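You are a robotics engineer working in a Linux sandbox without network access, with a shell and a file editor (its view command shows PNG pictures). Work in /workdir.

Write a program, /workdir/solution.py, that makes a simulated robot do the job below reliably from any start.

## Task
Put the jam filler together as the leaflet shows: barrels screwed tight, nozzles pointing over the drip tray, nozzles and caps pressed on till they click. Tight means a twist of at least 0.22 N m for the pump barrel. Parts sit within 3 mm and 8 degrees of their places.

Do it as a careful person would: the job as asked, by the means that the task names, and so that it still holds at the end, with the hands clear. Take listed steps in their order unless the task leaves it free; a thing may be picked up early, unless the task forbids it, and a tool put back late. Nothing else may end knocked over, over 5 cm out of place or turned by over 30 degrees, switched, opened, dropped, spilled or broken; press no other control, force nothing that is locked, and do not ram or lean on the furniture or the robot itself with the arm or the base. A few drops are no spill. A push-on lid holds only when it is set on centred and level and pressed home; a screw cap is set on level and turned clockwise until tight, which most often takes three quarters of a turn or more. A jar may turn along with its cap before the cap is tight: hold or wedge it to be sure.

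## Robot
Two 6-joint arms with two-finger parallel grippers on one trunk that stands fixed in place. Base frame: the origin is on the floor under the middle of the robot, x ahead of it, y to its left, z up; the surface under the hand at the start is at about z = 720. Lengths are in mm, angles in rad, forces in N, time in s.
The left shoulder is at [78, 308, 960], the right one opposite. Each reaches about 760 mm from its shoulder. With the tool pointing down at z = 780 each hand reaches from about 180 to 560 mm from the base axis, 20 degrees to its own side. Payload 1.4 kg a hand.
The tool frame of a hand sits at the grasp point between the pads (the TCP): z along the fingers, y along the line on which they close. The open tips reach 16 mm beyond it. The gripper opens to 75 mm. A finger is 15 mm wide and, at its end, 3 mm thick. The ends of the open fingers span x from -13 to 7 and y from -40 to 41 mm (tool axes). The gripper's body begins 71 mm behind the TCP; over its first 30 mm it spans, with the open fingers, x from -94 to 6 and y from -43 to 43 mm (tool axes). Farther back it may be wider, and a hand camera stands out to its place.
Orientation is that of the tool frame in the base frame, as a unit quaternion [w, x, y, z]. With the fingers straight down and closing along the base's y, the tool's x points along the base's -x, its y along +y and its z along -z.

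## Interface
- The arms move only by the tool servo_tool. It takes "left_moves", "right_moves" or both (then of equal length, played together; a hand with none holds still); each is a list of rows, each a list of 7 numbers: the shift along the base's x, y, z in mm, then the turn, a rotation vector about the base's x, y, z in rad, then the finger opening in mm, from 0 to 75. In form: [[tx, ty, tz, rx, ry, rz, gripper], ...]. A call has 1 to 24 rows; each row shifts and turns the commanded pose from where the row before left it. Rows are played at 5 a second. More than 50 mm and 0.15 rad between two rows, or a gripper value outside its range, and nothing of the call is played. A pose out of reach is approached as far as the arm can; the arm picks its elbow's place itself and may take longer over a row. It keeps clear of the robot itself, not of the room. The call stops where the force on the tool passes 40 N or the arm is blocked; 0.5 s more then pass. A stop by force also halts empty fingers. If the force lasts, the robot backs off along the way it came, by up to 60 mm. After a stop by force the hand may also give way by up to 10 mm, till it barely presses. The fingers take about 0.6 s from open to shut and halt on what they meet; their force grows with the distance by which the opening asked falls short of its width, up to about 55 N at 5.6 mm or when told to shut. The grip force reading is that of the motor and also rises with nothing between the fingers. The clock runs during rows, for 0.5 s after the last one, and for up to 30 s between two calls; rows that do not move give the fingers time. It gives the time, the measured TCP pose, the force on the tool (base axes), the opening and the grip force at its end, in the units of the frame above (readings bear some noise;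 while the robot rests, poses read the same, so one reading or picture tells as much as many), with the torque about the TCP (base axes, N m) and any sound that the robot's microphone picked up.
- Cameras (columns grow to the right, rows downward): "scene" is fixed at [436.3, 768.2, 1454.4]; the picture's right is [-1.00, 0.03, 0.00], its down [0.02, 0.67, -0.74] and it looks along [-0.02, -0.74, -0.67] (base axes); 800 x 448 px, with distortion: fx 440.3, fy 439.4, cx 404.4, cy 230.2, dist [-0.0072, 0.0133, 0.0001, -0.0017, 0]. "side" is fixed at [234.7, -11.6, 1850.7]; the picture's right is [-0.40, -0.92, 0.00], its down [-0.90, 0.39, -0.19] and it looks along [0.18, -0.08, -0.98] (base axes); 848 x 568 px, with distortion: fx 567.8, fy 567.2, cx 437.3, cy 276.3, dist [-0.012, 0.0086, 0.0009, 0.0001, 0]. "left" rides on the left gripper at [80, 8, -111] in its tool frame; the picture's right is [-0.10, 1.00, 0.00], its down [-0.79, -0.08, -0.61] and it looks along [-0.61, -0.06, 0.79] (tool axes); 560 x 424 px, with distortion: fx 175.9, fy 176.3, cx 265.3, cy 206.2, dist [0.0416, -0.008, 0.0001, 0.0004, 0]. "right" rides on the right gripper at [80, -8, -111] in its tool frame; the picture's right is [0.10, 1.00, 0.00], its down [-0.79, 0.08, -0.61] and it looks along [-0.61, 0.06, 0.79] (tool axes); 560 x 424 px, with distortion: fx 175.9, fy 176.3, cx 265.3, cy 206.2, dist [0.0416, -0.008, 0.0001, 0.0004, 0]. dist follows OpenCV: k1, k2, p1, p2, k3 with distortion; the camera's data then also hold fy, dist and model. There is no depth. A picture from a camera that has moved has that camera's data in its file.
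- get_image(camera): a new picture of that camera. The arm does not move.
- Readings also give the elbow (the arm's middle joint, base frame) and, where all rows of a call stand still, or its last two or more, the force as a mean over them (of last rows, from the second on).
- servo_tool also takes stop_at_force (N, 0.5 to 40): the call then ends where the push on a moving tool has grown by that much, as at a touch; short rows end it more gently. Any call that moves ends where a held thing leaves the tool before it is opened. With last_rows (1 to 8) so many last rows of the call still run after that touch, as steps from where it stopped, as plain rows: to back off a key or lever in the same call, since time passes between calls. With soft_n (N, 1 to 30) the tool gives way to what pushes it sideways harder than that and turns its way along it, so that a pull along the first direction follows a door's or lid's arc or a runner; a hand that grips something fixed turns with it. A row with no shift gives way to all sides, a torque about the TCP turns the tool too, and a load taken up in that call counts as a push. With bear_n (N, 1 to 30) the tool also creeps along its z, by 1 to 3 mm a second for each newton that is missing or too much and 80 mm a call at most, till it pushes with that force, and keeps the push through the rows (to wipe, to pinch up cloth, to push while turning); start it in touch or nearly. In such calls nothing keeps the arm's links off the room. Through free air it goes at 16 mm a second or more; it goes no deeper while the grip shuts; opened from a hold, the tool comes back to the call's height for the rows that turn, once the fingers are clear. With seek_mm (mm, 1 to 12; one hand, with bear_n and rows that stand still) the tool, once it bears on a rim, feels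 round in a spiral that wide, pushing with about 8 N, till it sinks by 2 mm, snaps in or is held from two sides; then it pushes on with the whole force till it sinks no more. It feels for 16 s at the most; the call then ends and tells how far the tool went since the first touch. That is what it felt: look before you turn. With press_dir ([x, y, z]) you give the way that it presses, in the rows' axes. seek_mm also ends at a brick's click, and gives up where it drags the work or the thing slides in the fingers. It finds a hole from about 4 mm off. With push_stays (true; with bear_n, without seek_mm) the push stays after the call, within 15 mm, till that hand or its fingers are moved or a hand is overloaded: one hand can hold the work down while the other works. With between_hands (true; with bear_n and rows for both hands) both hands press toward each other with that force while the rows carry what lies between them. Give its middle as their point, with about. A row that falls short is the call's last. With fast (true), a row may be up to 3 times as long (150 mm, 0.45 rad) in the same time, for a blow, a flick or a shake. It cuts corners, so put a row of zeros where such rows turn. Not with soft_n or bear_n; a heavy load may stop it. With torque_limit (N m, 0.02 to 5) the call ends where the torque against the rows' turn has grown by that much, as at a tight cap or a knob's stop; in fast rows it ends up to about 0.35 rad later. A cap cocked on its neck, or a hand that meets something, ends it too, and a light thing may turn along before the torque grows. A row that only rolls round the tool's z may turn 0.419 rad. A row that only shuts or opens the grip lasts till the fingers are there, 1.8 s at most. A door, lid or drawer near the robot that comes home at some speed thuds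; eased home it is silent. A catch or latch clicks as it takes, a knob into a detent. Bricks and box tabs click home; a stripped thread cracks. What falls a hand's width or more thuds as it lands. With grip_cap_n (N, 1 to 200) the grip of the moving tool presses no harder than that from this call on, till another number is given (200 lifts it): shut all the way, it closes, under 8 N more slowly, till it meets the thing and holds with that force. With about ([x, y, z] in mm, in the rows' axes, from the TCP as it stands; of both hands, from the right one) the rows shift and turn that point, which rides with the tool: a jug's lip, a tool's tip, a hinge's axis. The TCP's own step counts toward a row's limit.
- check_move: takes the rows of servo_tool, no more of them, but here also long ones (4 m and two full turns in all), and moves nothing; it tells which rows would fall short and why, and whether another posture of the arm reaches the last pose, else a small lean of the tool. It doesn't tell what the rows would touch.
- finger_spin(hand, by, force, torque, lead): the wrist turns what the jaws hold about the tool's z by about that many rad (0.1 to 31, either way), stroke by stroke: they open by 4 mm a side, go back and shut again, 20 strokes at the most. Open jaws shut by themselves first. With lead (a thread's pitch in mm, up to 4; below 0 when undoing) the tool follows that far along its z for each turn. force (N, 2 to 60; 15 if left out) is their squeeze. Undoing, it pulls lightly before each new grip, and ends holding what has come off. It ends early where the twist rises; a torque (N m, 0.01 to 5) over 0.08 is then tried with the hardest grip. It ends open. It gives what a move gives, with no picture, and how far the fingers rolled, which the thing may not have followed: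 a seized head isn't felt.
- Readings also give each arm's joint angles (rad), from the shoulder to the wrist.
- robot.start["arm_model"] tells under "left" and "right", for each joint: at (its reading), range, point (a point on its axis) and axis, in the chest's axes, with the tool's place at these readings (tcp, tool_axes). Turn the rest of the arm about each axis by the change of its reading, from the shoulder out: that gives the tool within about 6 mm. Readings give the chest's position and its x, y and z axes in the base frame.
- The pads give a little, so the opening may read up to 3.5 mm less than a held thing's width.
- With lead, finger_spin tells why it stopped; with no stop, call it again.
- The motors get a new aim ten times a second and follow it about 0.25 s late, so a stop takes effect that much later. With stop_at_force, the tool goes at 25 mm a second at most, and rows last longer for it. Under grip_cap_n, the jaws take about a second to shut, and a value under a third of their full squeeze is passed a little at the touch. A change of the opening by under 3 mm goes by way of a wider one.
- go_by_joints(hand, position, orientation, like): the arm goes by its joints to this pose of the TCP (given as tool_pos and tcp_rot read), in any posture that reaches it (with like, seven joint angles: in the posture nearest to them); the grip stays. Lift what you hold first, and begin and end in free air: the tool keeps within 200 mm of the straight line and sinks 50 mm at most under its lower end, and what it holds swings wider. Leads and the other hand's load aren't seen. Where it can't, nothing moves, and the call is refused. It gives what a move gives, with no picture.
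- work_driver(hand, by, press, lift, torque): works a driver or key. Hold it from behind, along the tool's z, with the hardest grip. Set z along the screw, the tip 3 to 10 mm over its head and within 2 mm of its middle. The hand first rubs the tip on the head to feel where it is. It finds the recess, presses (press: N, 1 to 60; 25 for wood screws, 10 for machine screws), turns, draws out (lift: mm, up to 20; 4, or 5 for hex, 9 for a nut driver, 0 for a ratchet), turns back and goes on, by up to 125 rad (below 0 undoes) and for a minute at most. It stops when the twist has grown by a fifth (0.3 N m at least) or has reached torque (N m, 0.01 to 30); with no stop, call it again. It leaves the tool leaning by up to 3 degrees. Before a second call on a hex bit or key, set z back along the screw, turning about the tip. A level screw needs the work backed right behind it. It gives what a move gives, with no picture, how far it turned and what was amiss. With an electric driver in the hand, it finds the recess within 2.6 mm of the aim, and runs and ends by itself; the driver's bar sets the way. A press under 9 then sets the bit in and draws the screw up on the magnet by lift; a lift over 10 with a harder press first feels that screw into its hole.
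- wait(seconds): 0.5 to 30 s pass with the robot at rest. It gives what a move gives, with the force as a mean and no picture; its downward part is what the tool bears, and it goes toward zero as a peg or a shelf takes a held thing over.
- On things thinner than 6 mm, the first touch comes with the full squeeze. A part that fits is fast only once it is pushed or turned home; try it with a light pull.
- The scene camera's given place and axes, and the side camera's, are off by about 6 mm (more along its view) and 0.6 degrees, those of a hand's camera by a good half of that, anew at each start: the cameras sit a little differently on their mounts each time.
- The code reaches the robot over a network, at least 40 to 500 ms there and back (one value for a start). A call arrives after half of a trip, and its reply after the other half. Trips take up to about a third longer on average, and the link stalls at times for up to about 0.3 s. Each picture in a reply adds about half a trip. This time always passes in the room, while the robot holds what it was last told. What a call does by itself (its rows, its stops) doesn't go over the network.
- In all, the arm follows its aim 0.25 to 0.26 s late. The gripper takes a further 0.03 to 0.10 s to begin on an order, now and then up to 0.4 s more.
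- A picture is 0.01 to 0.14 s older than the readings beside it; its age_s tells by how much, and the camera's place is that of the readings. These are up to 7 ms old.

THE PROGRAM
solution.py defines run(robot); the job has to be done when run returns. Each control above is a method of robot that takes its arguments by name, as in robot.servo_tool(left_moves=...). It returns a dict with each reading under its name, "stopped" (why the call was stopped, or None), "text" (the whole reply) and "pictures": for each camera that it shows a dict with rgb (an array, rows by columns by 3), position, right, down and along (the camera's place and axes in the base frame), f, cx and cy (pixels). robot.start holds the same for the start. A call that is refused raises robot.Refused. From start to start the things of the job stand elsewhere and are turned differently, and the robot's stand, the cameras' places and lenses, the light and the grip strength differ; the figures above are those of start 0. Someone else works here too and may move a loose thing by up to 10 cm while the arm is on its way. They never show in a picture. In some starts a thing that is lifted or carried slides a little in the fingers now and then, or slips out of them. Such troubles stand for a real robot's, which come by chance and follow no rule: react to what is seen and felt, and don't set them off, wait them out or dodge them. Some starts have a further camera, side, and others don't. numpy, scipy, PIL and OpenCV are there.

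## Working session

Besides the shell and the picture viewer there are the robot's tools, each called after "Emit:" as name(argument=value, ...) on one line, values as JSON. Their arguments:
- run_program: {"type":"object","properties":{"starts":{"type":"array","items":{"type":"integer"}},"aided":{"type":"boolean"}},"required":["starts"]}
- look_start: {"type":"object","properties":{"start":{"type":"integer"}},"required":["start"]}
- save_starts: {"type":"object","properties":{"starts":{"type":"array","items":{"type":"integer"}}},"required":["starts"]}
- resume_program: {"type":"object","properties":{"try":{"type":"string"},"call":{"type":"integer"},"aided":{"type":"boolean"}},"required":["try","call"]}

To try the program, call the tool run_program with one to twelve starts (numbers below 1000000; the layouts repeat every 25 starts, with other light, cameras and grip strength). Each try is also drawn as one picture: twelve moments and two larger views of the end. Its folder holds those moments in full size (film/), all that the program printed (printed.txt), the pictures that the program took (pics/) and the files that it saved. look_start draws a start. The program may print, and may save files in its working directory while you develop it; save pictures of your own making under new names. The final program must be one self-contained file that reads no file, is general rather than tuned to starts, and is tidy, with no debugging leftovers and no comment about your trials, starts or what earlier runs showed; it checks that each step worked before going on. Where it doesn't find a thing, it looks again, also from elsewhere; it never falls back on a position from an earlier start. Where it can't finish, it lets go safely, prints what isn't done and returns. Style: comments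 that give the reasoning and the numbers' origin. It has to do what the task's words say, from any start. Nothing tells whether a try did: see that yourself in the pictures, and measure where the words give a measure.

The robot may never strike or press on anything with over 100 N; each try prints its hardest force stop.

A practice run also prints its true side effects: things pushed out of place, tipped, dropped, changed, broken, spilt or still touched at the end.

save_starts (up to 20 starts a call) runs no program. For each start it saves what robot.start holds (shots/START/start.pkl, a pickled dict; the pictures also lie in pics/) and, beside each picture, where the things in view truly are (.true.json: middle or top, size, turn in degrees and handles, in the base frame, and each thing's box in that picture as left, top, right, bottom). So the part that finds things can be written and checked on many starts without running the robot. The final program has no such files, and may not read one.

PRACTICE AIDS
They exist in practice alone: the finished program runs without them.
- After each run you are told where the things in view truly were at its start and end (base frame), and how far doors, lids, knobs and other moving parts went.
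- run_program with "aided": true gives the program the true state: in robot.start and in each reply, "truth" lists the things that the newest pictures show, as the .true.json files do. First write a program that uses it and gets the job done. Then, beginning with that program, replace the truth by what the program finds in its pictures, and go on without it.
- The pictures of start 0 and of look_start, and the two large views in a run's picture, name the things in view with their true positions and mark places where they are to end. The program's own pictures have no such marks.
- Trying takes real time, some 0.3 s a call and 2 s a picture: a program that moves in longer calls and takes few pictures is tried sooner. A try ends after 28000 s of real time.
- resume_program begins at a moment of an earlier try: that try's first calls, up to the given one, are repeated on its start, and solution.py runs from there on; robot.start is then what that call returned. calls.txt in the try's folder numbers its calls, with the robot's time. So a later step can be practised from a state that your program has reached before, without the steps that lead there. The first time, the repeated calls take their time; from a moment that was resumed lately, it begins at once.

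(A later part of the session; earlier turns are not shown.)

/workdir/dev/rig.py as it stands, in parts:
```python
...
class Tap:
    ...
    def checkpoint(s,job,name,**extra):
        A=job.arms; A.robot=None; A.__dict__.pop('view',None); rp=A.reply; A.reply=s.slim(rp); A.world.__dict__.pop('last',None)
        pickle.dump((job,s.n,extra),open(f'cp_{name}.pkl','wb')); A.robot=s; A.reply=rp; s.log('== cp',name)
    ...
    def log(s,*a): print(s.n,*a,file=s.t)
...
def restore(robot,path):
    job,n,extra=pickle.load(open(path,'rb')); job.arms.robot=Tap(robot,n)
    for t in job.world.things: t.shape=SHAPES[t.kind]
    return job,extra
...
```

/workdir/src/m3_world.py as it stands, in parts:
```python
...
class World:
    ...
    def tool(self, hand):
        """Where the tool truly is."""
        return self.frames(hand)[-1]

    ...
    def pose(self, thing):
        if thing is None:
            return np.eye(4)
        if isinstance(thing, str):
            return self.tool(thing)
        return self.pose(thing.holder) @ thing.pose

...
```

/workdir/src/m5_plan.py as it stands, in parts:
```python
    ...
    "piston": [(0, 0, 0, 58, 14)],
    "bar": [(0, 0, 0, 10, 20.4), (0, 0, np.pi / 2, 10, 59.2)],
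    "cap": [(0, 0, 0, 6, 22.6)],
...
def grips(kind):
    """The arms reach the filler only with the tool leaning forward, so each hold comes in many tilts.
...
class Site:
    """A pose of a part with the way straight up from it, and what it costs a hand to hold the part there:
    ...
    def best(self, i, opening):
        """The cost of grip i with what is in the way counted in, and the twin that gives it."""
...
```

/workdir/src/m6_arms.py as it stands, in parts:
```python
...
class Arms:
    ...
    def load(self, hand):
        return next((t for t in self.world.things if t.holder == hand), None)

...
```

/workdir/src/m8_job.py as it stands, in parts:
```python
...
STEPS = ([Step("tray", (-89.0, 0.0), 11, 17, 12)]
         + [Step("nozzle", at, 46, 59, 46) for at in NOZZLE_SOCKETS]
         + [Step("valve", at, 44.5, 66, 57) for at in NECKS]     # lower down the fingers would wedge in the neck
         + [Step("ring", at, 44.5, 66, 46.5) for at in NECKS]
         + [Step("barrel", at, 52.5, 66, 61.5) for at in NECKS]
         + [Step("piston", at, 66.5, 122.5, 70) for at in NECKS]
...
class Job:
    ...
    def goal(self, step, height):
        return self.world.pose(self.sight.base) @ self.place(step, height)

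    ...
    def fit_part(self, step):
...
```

View /tmp/a.png

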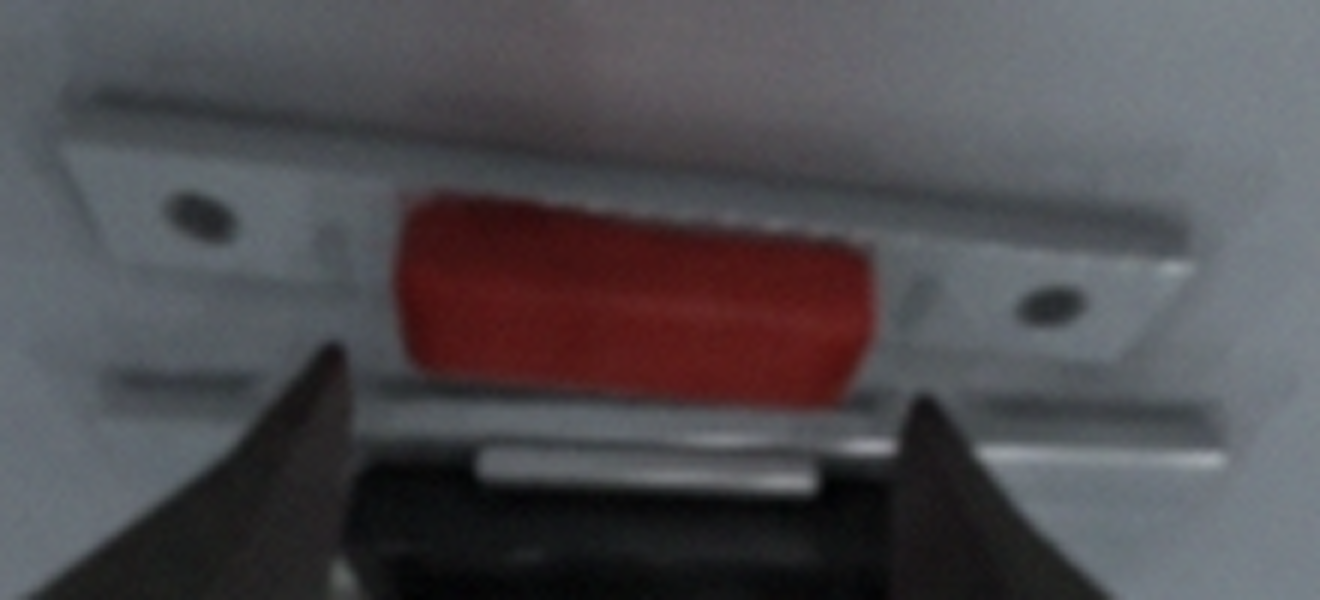

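```bash
cd /workdir; sed -i 's/(0, 0, np.pi \/ 2, 10, 59.2)/(0, 0, np.pi \/ 2, 11.5, 62)/' src/m5_plan.py
cat > solution.py <<'E'
import sys; sys.path[:0]=['/workdir/src','/workdir/dev']
from rig import *
def run(robot):
    job,extra=restore(robot,'/workdir/runs/016_start0/cp_11.pkl')
    job.fitted={STEPS[i]:p for i,p in enumerate(job.fitted.values())}
    for i,step in list(enumerate(STEPS))[11:]:
        job.arms.robot.checkpoint(job,f'{i}')
        try: job.fit_part(step)
        except Trouble as t: job.arms.robot.log('TROUBLE',t); return
E
```

```text
(no output)
```

Emit:
resume_program(try="016_start0", call=515, aided=true)

```text
start 0: the program crashed; ended at 1008 s after 208 calls; force stops 0; side effects: none; picture: runs/017_start0/film.png
truly, at the start (base frame, mm): drip tray middle [428.0, -446.0, 729.0], turned 161.0 degrees; pump valve middle [651.0, 127.0, 730.0], turned 143.0 degrees; seal ring middle [562.0, 221.0, 724.0], turned 20.0 degrees; piston middle [477.0, 92.0, 769.0], turned -19.0 degrees; pump valve middle [653.0, 61.0, 730.0], turned 76.0 degrees; seal ring middle [642.0, 222.0, 724.0], turned -45.0 degrees; piston middle [580.0, 140.0, 769.0], turned 22.0 degrees; push bar middle [349.0, -51.0, 732.0], turned -97.0 degrees; jam hopper middle [643.0, -284.0, 787.0], turned -77.0 degrees; follower plate middle [419.0, -278.0, 750.0], turned 171.0 degrees; hopper lid middle [578.0, 357.0, 736.0], turned -137.0 degrees; pump barrel middle [674.0, -129.0, 755.0], turned -10.0 degrees; piston cap middle [410.0, 259.0, 731.0], turned -8.0 degrees; filling nozzle middle [531.0, -253.0, 747.0], turned -77.0 degrees; pump barrel middle [347.0, 246.0, 755.0], turned -29.0 degrees; piston cap middle [340.0, -274.0, 731.0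], turned 107.0 degrees
truly, at the end (base frame, mm): drip tray middle [424.0, -54.0, 744.0], turned -90.0 degrees; pump valve middle [515.0, -111.0, 775.0], turned 166.0 degrees; seal ring middle [514.0, 10.0, 769.0], turned -8.0 degrees; piston middle [514.0, 10.0, 836.0], turned -37.0 degrees; pump valve middle [514.0, 9.0, 775.0], turned 67.0 degrees; seal ring middle [514.0, -110.0, 769.0], turned -84.0 degrees; piston middle [515.0, -110.0, 836.0], turned 8.0 degrees; push bar middle [515.0, -49.0, 874.0], turned -89.0 degrees; jam hopper middle [588.0, -50.0, 824.0], turned -59.0 degrees; follower plate middle [589.0, -49.0, 841.0], turned -171.0 degrees; hopper lid middle [578.0, 357.0, 736.0], turned -137.0 degrees; pump barrel middle [514.0, -110.0, 808.0], turned -142.0 degrees; piston cap middle [515.0, -110.0, 881.0], turned -45.0 degrees; filling nozzle middle [448.0, -72.0, 784.0], turned -91.0 degrees; pump barrel middle [515.0, 10.0, 808.0], turned -75.0 degrees; piston cap middle [514.0, 10.0, 881.0], turned 134.0 degrees
Traceback (most recent call last):
  File "solution.py", line 8, in run
    try: job.fit_part(step)
         ~~~~~~~~~~~~^^^^^^
  File "/workdir/src/m8_job.py", line 253, in fit_part
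    self.arms.robot.log(f"### {STEPS.index(step)} {step.kind} {plan.hand} tilt {np.degrees(plan.grip.tilt):.0f} cost {plan.cost:.1f} at", world.pose(part)[:3, 3])  #DEV
                                                                                           ^^^^^^^^^^^^^^
AttributeError: 'NoneType' object has no attribute 'tilt'
```

```bash
cd /workdir; R=$(ls -d runs/* | tail -1); echo $R; cat $R/log.txt
```

```text
runs/017_start0
515 == cp 11
515 ### 11 bar right tilt 25 cost 0.7 at [349.4 -50.8 720.3]
520     home 1 [[1.0, -0.8, -1.2]] [0. 0. 0.]
523   LOW held bar part 91/0.41 base 23/0.57
525 == cp 11a
527   LOW held bar part 91/0.53 base 67/0.80
531     home 4 [[-0.3, 0.6, 1.3], [-0.1, 0.6, 1.8]] [ 2.6 -0.5  2.8]
540     home 8 [[1.7, 1.3, 1.5], [1.5, 1.3, 0.6]] [ 0.9 -0.7  1.8]
540   aimed t772 off[-1.6 -1.3] z166.0 lean[0.4 0.4] yaw0.1 part 91/0.55 base 66/0.81 F[2.7, 1.7, -0.5] w63.4  | d[-2.1 -0.3] z166 tilt1
541   pushed t774 off[6.6 5.4] z162.0 lean[-1.4 -1.2] yaw-0.4 part 91/0.55 base 66/0.81 F[3.0, 1.5, 5.9] w63.4  | d[-1.9  0.3] z162 tilt3
547     home 4 [[0.5, -1.0, 0.9], [0.8, -1.0, 1.2]] [ 1.3 -0.7 -0.3]
548   LOW held bar part 91/0.53 base 66/0.78
556     home 8 [[1.6, 1.5, 1.4], [1.5, 1.5, 0.7]] [ 1.5 -1.   1.3]
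556   aimed t787 off[-1.6 -1.5] z166.0 lean[0.3 0.3] yaw0.0 part 91/0.53 base 66/0.78 F[-0.5, -0.2, -1.8] w63.4  | d[-2.8  1.8] z166 tilt1
557   pushed t788 off[5.8 0.1] z162.6 lean[-1.2 -0.1] yaw-0.1 part 91/0.53 base 66/0.78 F[1.5, 1.5, 8.9] w63.4  | d[-2.8  1.3] z165 tilt2
558   sought t798 off[ 3.4 -2.6] z159.1 lean[-2.   4.4] yaw-0.2 part 91/0.53 base 66/0.78 F[4.1, 3.0, 4.4] w63.4  | d[-3.3  2.1] z153 tilt6
559   lowered t799 off[0.8 0.3] z141.2 lean[0.1 0. ] yaw0.3 part 91/0.53 base 66/0.78 F[2.2, 1.5, 4.1] w63.4  | d[-2.  0.] z142 tilt1
564   left t804 off[0.5 0. ] z141.1 lean[-0.5 -1.1] yaw1.4 part 86/0.67 base 27/0.82   | d[-1.6  1.9] z142 tilt0
564 == cp 12
564 ### 12 cap right tilt 30 cost 3.2 at [ 339.9 -275.   720.3]
570     home 2 [[0.5, -0.1, 0.1]] [1.3 0.3 0.2]
575 == cp 12a
580     home 3 [[0.8, 1.2, 0.7]] [ 0.8  1.  -1.8]
586     home 5 [[-0.4, 0.1, 0.6]] [-1.1  0.7 -0.5]
586   aimed t832 off[ 0.4 -0.1] z166.4 lean[-0.  -0.1] part 17/0.97 base 21/0.54 F[-1.4, -0.3, -1.0] w21.2  | d[-2.8  0.4] z166 tilt2
587   pushed t834 off[4.2 3. ] z163.9 lean[-1.  -0.8] part 17/0.97 base 21/0.54 F[0.4, -0.6, 6.6] w21.2  | d[-2.5 -0.5] z165 tilt1
591     home 2 [[-0.1, 1.0, -1.2]] [-0.8 -0.1 -1.7]
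600     home 8 [[-0.5, -0.3, -0.3]] [-0.2  0.  -1.1]
600   aimed t845 off[0.5 0.3] z167.3 lean[0.1 0. ] part 18/1.00 base 17/0.68 F[-4.7, -1.5, -0.1] w21.2  | d[-3.3 -0.5] z167 tilt3
601   pushed t847 off[4.5 1.6] z163.4 lean[-1.2 -0.7] part 18/1.00 base 17/0.68 F[1.4, 1.3, 8.9] w21.2  | d[-3.   0.2] z165 tilt2
602   sought t856 off[1.5 3.1] z149.6 lean[-2.2 -1.2] part 18/1.00 base 17/0.68 F[-1.2, -0.2, 2.7] w21.2 snap | d[-1.8 -2.1] z150 tilt1
607   left t860 off[0.7 0.5] z149.1 lean[-0.1  0.3] part 28/0.93 base 11/0.88   | d[-2.  -0.3] z150 tilt0
607 == cp 13
607 ### 13 cap right tilt 45 cost 2.8 at [409.5 259.3 720.5]
613     home 2 [[-0.3, 0.6, -2.2]] [ 0.6  1.  -1. ]
618 == cp 13a
623     home 3 [[0.0, 0.3, 0.5]] [ 1.8 -0.1 -0.5]
632     home 8 [[0.2, -0.2, 0.6]] [-0.9 -0.5 -0. ]
632   aimed t889 off[-0.2  0.2] z166.4 lean[0.1 0. ] part 17/0.92 base 42/0.73 F[-1.9, -0.3, -2.0] w21.3  | d[-2.9 -0.6] z166 tilt1
633   pushed t891 off[4.4 0.6] z163.7 lean[-1.2 -0.4] part 17/0.92 base 42/0.73 F[0.2, -0.4, 4.3] w21.3  | d[-2.3  1.1] z165 tilt1
638     home 3 [[0.7, -0.6, 1.1]] [2.3 0.9 2.2]
644     home 5 [[0.3, 0.5, 0.6]] [1.8 0.9 1.2]
644   aimed t900 off[-0.3 -0.5] z166.4 lean[ 0.1 -0.2] part 17/1.00 base 42/0.72 F[-1.9, -0.1, 0.5] w21.3  | d[-3.5  0.6] z167 tilt1
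645   pushed t902 off[5.2 2.3] z163.4 lean[-1.4 -0.4] part 17/1.00 base 42/0.72 F[0.8, -0.2, 3.7] w21.3  | d[-1.7 -0.1] z165 tilt1
646   sought t906 off[4.  1.9] z149.1 lean[-1.2 -0.1] part 17/1.00 base 42/0.72 F[-0.4, -0.3, 4.3] w21.3 snap | d[-2.5  0.2] z150 tilt0
651   left t910 off[1.  0.6] z150.1 lean[ 0.3 -0. ] part 27/0.92 base 41/0.77   | d[-0.9  0.5] z150 tilt0
651 == cp 14
651 ### 14 hopper right tilt 35 cost 0.9 at [ 642.9 -284.   727.7]
658     home 3 [[0.8, 1.1, 0.3]] [ 2.4  1.2 -1.2]
663 == cp 14a
665   LOW held hopper part 63/0.54 base 12/0.00
670     home 5 [[0.9, -0.4, 1.0]] [3.5 1.3 5. ]
673     home 2 [[-0.4, 0.1, 0.5]] [3.6 1.4 5.3]
673   aimed t933 off[ 0.4 -0.1] z66.0 lean[-0.   0.1] part 65/0.55 base 13/0.00 F[2.3, 1.4, 0.2] w2.9  | d[-1.5 -0.3] z66 tilt1
674   pushed t935 off[0.  0.2] z56.5 lean[-0.1 -0. ] part 65/0.55 base 13/0.00 F[4.1, 1.9, -0.6] w2.9  | d[-1.1 -0.5] z56 tilt1
675   lowered t936 off[ 1.4 -0.2] z49.1 lean[-0.4 -0.1] part 65/0.55 base 13/0.00 F[1.9, 1.2, 0.0] w2.9  | d[-1.2  1. ] z50 tilt1
679   left t939 off[ 0.4 -0.8] z44.3 lean[ 0.7 -0.3] part 75/0.67 base 8/0.00   | d[-0.5  0.8] z45 tilt0
679 == cp 15
679 ### 15 follower right tilt 40 cost 1.2 at [ 418.9 -279.3  720.7]
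685     home 2 [[-0.1, 0.3, 0.6]] [1.3 0.1 0.2]
690 == cp 15a
695     home 3 [[0.5, -0.7, 1.6]] [2.8 0.9 3. ]
700     home 4 [[-0.6, 0.3, 0.1]] [ 3.  -0.1  3.3]
700   aimed t965 off[ 0.6 -0.3] z165.4 lean[-0.  -0.1] part 66/0.87 base 9/0.22 F[1.7, 1.7, -0.4] w16.5  | d[-5.1  0.4] z167 tilt0
701   pushed t966 off[ 0.3 -0.1] z160.4 lean[-0.5 -0.3] part 66/0.87 base 9/0.22 F[2.7, 0.6, 6.2] w16.5  | d[-4.5 -0.8] z163 tilt1
711     home 8 [[-1.7, -0.3, -0.7]] [2.8 1.  4.2]
715     home 3 [[0.5, 0.1, 0.8]] [2.7 1.5 4.7]
715   aimed t979 off[-0.5 -0.1] z164.7 lean[0.1 0.1] part 66/0.90 base 7/0.86 F[-0.7, -0.1, -1.3] w16.5  | d[-4.5 -0.9] z166 tilt0
716   pushed t980 off[ 0.4 -0.3] z159.9 lean[-0.2 -0. ] part 66/0.90 base 7/0.86 F[1.0, 1.6, 1.3] w16.5  | d[-4.2 -0.7] z162 tilt1
717   sought t1002 off[ 5.5 -0.1] z88.4 lean[-2.2 -1.6] part 66/0.90 base 7/0.86 F[1.1, 1.1, 4.8] w16.5  | d[-3.9 -0.5] z90 tilt1
718   lowered t1003 off[-2.5 -1.7] z96.2 lean[0.2 0.6] part 66/0.90 base 7/0.86 F[-4.3, -2.0, -1.0] w16.5  | d[-3.3 -2. ] z97 tilt2
723   left t1007 off[0.8 0.6] z90.4 lean[0.9 0.5] part 15/1.00 base 3/0.38   | d[-0.7  0.2] z91 tilt0
723 == cp 16
```

```bash
cd /workdir/dev; export OMP_NUM_THREADS=1 OPENBLAS_NUM_THREADS=1; cat > t5.py <<'E'
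from rig import *
job,n,extra=pickle.load(open('../runs/017_start0/cp_16.pkl','rb'))
w=job.world; step=STEPS[16]; part=[t for t in w.things if t.kind=='lid'][0]
print(w.pose(part)[:3,3],job.goal(step,156)[:3,3], w.tool('right')[:3,3])
ways=grips('lid')
for h in HANDS:
    a,b=Site(w,h,part,w.pose(part),50,ways),Site(w,h,part,job.goal(step,step.free),35,ways)
    for i,g in enumerate(ways): print(h,round(np.degrees(g.tilt)),a.costs[i].min().round(1),b.costs[i].min().round(1),round(a.best(i,g.opening)[0],1),round(b.best(i,g.release)[0],1))
E
python t5.py
```

```text
[578.7 357.8 719.3] [589.5 -50.4 876.4] [574.9 -59.4 910.7]
left -10 0.4 inf 0.4 inf
left -5 0.3 inf 0.3 inf
left 0 0.3 inf 0.3 inf
left 5 0.3 inf 0.3 inf
left 10 0.0 inf 0.0 inf
left 15 0.0 inf 0.0 inf
left 20 0.0 inf 0.0 inf
left 25 0.0 inf 0.0 inf
left 30 0.0 inf 0.0 inf
left 35 0.0 inf 0.0 inf
left 40 0.0 inf 0.0 inf
left 45 0.0 0.0 0.0 inf
left 50 0.0 0.0 0.0 inf
left 55 0.0 0.0 inf inf
left 60 0.0 0.0 inf inf
left 65 0.0 0.0 inf inf
right -10 inf inf inf inf
right -5 inf inf inf inf
right 0 inf inf inf inf
right 5 inf inf inf inf
right 10 inf inf inf inf
right 15 inf inf inf inf
right 20 inf inf inf inf
right 25 inf inf inf inf
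right 30 inf inf inf inf
right 35 inf 0.1 inf 0.1
right 40 inf 0.0 inf 0.0
right 45 inf 0.0 inf 0.0
right 50 inf 0.0 inf 0.0
right 55 inf 0.0 inf 0.0
right 60 inf 0.0 inf 0.0
right 65 inf 0.0 inf 0.0
```

View /workdir/runs/017_start0/film.png

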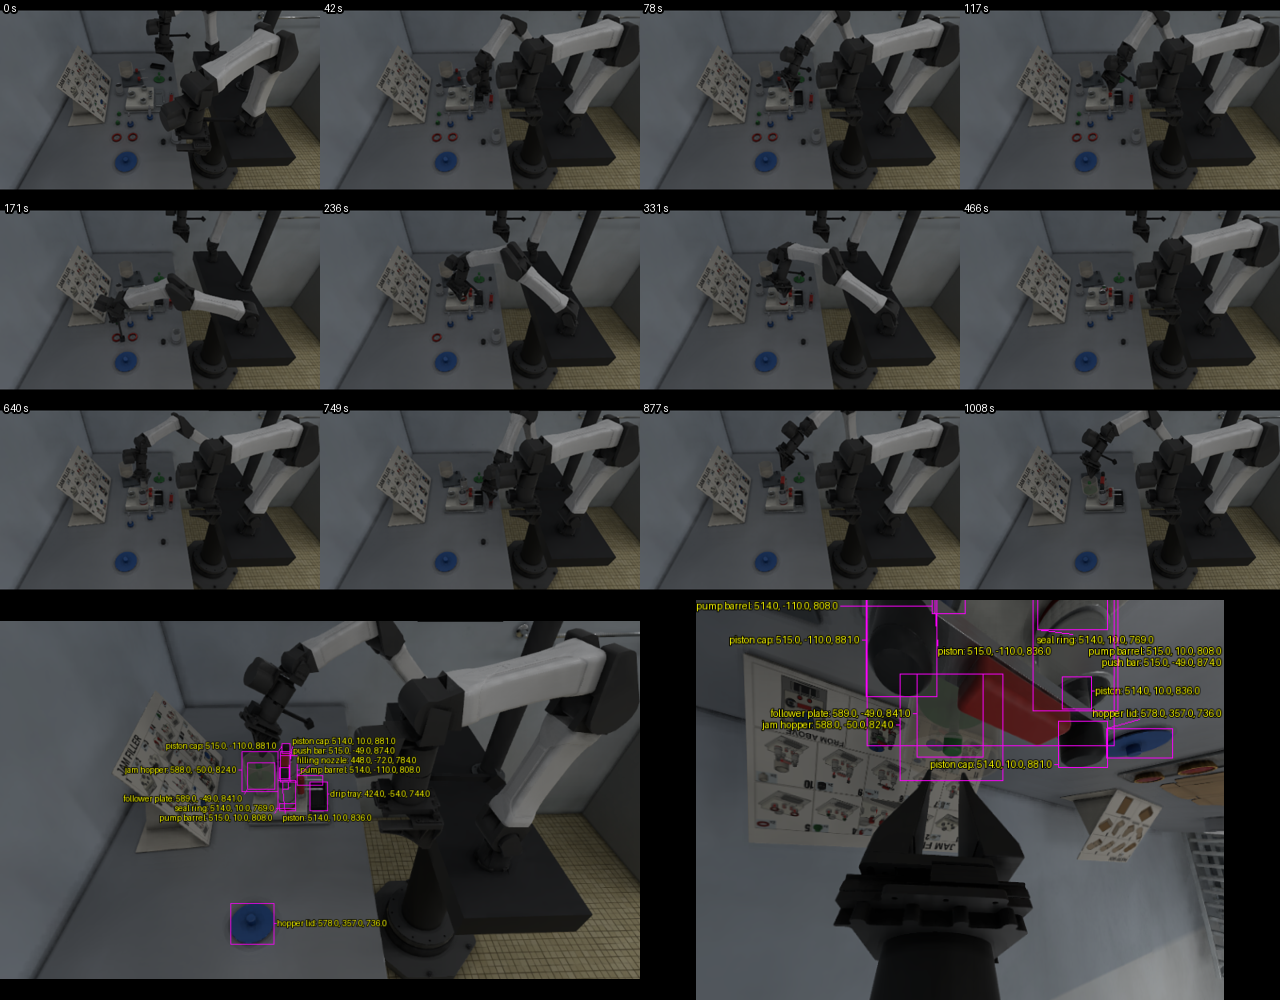

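```bash
cd /workdir/dev; export OMP_NUM_THREADS=1 OPENBLAS_NUM_THREADS=1; python - <<'E'
from util import *
D=pickle.load(open('../runs/008_start25/log.pkl','rb'))
print(D.keys(), D['start'].keys())
for l in D['L']:
    print(l.keys(), l['cam'], l['read']['left_tool_pos'], l['read']['right_tool_pos'], np.array(l['pic']['along']).round(2))
E
ls -la ../runs; df -h /workdir | tail -1; sed -n 1,60p t1.py
```

```text
dict_keys(['L', 'start']) dict_keys(['stopped', 'text', 'time_s', 'left_tool_pos', 'left_tcp_rot', 'left_ft_force', 'left_torque', 'left_width', 'left_grasp_force', 'left_joint angles', 'left_elbow', 'right_tool_pos', 'right_tcp_rot', 'right_ft_force', 'right_torque', 'right_width', 'right_grasp_force', 'right_joint angles', 'right_elbow', 'chest position', 'chest axes', 'truth', 'pictures', 'arm_model'])
dict_keys(['cam', 'pic', 'read']) scene [198.6, 480.1, 959.8] [198.9, -479.7, 960.3] [-0.4 -0.6 -0.7]
dict_keys(['cam', 'pic', 'read']) side [198.6, 480.1, 959.8] [198.9, -479.7, 960.3] [ 0.7 -0.7 -0.2]
dict_keys(['cam', 'pic', 'read']) left [341.1, 328.6, 960.1] [340.4, -279.5, 959.9] [ 0.5 -0.1 -0.8]
dict_keys(['cam', 'pic', 'read']) right [341.1, 328.6, 960.1] [340.4, -279.5, 959.9] [ 0.5  0.1 -0.8]
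dict_keys(['cam', 'pic', 'read']) left [437.7, 399.5, 925.5] [428.0, -110.4, 935.7] [ 0.7  0.2 -0.7]
dict_keys(['cam', 'pic', 'read']) right [437.7, 399.5, 925.5] [428.0, -110.4, 935.7] [ 0.7  0.3 -0.7]
dict_keys(['cam', 'pic', 'read']) left [448.5, 129.7, 921.0] [418.2, -380.0, 928.5] [ 0.7 -0.3 -0.7]
dict_keys(['cam', 'pic', 'read']) right [448.5, 129.7, 921.0] [418.2, -380.0, 928.5] [ 0.7 -0.2 -0.7]
dict_keys(['cam', 'pic', 'read']) left [330.2, 129.9, 929.0] [328.5, -380.6, 929.4] [ 0.5 -0.4 -0.8]
dict_keys(['cam', 'pic', 'read']) right [330.2, 129.9, 929.0] [328.5, -380.6, 929.4] [ 0.5  0.4 -0.8]
total 112
drwxr-xr-x 28 agent agent 4096 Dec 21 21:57 .
drwxr-xr-x  8 agent agent 4096 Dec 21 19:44 ..
drwxr-xr-x  3 agent agent 4096 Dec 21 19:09 003_start10
drwxr-xr-x  4 agent agent 4096 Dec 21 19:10 004_start0
drwxr-xr-x  4 agent agent 4096 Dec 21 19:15 005_start0
drwxr-xr-x  4 agent agent 4096 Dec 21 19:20 006_start10
drwxr-xr-x  4 agent agent 4096 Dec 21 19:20 006_start22
drwxr-xr-x  4 agent agent 4096 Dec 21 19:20 006_start4
drwxr-xr-x  4 agent agent 4096 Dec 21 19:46 007_start22
drwxr-xr-x  4 agent agent 4096 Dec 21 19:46 007_start4
drwxr-xr-x  4 agent agent 4096 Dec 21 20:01 008_start25
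drwxr-xr-x  4 agent agent 4096 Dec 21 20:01 008_start26
drwxr-xr-x  4 agent agent 4096 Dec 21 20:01 008_start27
drwxr-xr-x  4 agent agent 4096 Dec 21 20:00 008_start28
drwxr-xr-x  4 agent agent 4096 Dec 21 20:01 008_start29
drwxr-xr-x  4 agent agent 4096 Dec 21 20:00 008_start30
drwxr-xr-x  4 agent agent 4096 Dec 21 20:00 008_start31
drwxr-xr-x  4 agent agent 4096 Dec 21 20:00 008_start32
drwxr-xr-x  4 agent agent 4096 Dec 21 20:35 009_start0
drwxr-xr-x  4 agent agent 4096 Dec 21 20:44 010_start0
drwxr-xr-x  4 agent agent 4096 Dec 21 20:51 011_start0
drwxr-xr-x  4 agent agent 4096 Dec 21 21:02 012_start0
drwxr-xr-x  4 agent agent 4096 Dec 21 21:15 013_start0
drwxr-xr-x  4 agent agent 4096 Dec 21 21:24 014_start1
drwxr-xr-x  4 agent agent 4096 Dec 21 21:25 014_start7
drwxr-xr-x  4 agent agent 4096 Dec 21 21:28 015_start0
drwxr-xr-x  4 agent agent 4096 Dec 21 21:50 016_start0
drwxr-xr-x  4 agent agent 4096 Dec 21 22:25 017_start0
/dev/vda        252G  2.2G   79G   3% /
from util import *
import collections
def replay(run,base,show=(),verbose=True,stats=None):
    D=pickle.load(open(f'/workdir/runs/{run}/log.pkl','rb')); st=D['start']; w=World()
    for h in HANDS:
        T=reading_pose(st,h); w.read(h,T); w.width[h]=75; w.mount[h]=inv(T)@camera_pose(st['pictures'][h])
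    tp=true_poses(st['truth']); hop=[T for k,T in tp if k=='hopper'][0]; noz=[T for k,T in tp if k=='nozzle'][0]
    rack=shift(hop[0,3],hop[1,3],720)@turn(2,yaw_of(noz)); tp+=[('nozzle',noz@shift(0,-110,0)),('rack',rack),('base',shift(*base,720))]
    for k,T in tp: w.put(Thing(k,None),None,T.copy(),[.4,.4,.02,0,0,.01] if k not in('base','rack','nozzle') else [2,2,.02,0,0,.01])
    seen=set(); ims=[]
    for i,l in enumerate(D['L']):
        for h in HANDS: w.read(h,reading_pose(l['read'],h)); w.width[h]=l['read'][h+'_width']
        t0=time.time(); v=w.new_view(l['cam'],l['pic']); first=l['cam'] not in seen; seen.add(l['cam'])
        before=w.tool(v.hand) if v.hand else v.pose
        r=w.take_in(v); after=w.tool(v.hand) if v.hand else v.pose
        if r is None: print(run,i,'FAILED'); continue
        due=sum(a for a,b in r.values()); d=between(before,after)
        if verbose and (i<6 or i%5==0 or 28<=i<31): print(i,l['cam'],f'{time.time()-t0:.2f}s due {due:.0f} found {sum(a*b for a,b in r.values())/due:.2f}',d[:3],d[3:]*1e3)
        if stats is not None and v.hand and not first: stats(w,v,r,d)
        if i in show: ims.append(overlay(w,v,2))
        if not v.hand: w.drop_slot(v)
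    if verbose:
        for h in HANDS: e=w.errors[h]; print(h,e[ZERO]*1e3,e[STAND],e[MOUNT][:3],e[MOUNT][3:]*1e3,e[SAG]*1e3)
        print([(t.kind,between(T,t.pose)[:2]) for (k,T),t in zip(tp,w.things) if k in('base','rack','barrel','nozzle')], w.things[-1].pose[:3,3],yaw_of(w.things[-1].pose))
    if ims: save('/tmp/a.png',ims)
RUNS=(('006_start4',(515,-50)),('006_start10',(515,0)),('006_start22',(565,50)))
if __name__=='__main__':
    for run,b in RUNS[::-1]: replay(run,b,(2,22,32,40))
```

```bash
cd /workdir/runs; for r in 016_start0 017_start0; do ls -l --time-style=full-iso $r $r/pics | awk '{print $7,$9}' | sort | sed -n '3,4p;40p;$p'; ls -l --time-style=full-iso $r/cp_*.pkl | awk '{print substr($7,1,8),$9}' | sort | tr '\n' ' '; echo; done; ls 017_start0/pics | wc -l;  ls 016_start0/pics | wc -l; for s in 25 26 27 28 29 30 31 32; do ls -l --time-style=full-iso 008_start$s | awk '{print substr($7,1,8),$9}' | sort | tr '\n' ' '; echo; done
```

```text
 
 
00:00:00.000000000 038_right.json
21:50:52.041554754 film
21:30:32 016_start0/cp_0.pkl 21:30:51 016_start0/cp_0a.pkl 21:31:15 016_start0/cp_1.pkl 21:31:47 016_start0/cp_1a.pkl 21:32:13 016_start0/cp_2.pkl 21:32:37 016_start0/cp_2a.pkl 21:33:09 016_start0/cp_3.pkl 21:33:35 016_start0/cp_3a.pkl 21:34:00 016_start0/cp_4.pkl 21:34:27 016_start0/cp_4a.pkl 21:34:56 016_start0/cp_5.pkl 21:35:27 016_start0/cp_5a.pkl 21:36:21 016_start0/cp_6.pkl 21:36:46 016_start0/cp_6a.pkl 21:37:20 016_start0/cp_7.pkl 21:37:48 016_start0/cp_7a.pkl 21:42:24 016_start0/cp_8.pkl 21:42:49 016_start0/cp_8a.pkl 21:47:22 016_start0/cp_9.pkl 21:47:48 016_start0/cp_9a.pkl 21:48:53 016_start0/cp_10.pkl 21:49:16 016_start0/cp_10a.pkl 21:49:44 016_start0/cp_11.pkl 
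 
 
00:00:00.000000000 646_right.json
22:25:54.121554754 film
22:15:51 017_start0/cp_11.pkl 22:16:15 017_start0/cp_11a.pkl 22:17:50 017_start0/cp_12.pkl 22:18:21 017_start0/cp_12a.pkl 22:19:53 017_start0/cp_13.pkl 22:20:19 017_start0/cp_13a.pkl 22:21:25 017_start0/cp_14.pkl 22:21:48 017_start0/cp_14a.pkl 22:22:20 017_start0/cp_15.pkl 22:22:44 017_start0/cp_15a.pkl 22:25:07 017_start0/cp_16.pkl 
88
238
  00:00:00 calls.txt 00:00:00 film.png 20:00:33 solution.py 20:00:34 printed.txt 20:00:55 pics 20:00:56 log.pkl 20:01:00 film 
  00:00:00 calls.txt 00:00:00 film.png 20:00:36 solution.py 20:00:37 printed.txt 20:01:01 log.pkl 20:01:01 pics 20:01:06 film 
  00:00:00 calls.txt 00:00:00 film.png 20:00:37 printed.txt 20:00:37 solution.py 20:01:00 log.pkl 20:01:00 pics 20:01:05 film 
  00:00:00 calls.txt 00:00:00 film.png 20:00:14 solution.py 20:00:15 printed.txt 20:00:41 log.pkl 20:00:41 pics 20:00:47 film 
  00:00:00 calls.txt 00:00:00 film.png 20:00:35 printed.txt 20:00:35 solution.py 20:00:56 log.pkl 20:00:56 pics 20:01:01 film 
  00:00:00 calls.txt 00:00:00 film.png 20:00:16 printed.txt 20:00:16 solution.py 20:00:46 log.pkl 20:00:46 pics 20:00:51 film 
  00:00:00 calls.txt 00:00:00 film.png 20:00:15 solution.py 20:00:19 printed.txt 20:00:41 log.pkl 20:00:41 pics 20:00:47 film 
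  00:00:00 calls.txt 00:00:00 film.png 20:00:16 printed.txt 20:00:16 solution.py 20:00:42 log.pkl 20:00:42 pics 20:00:48 film 
```

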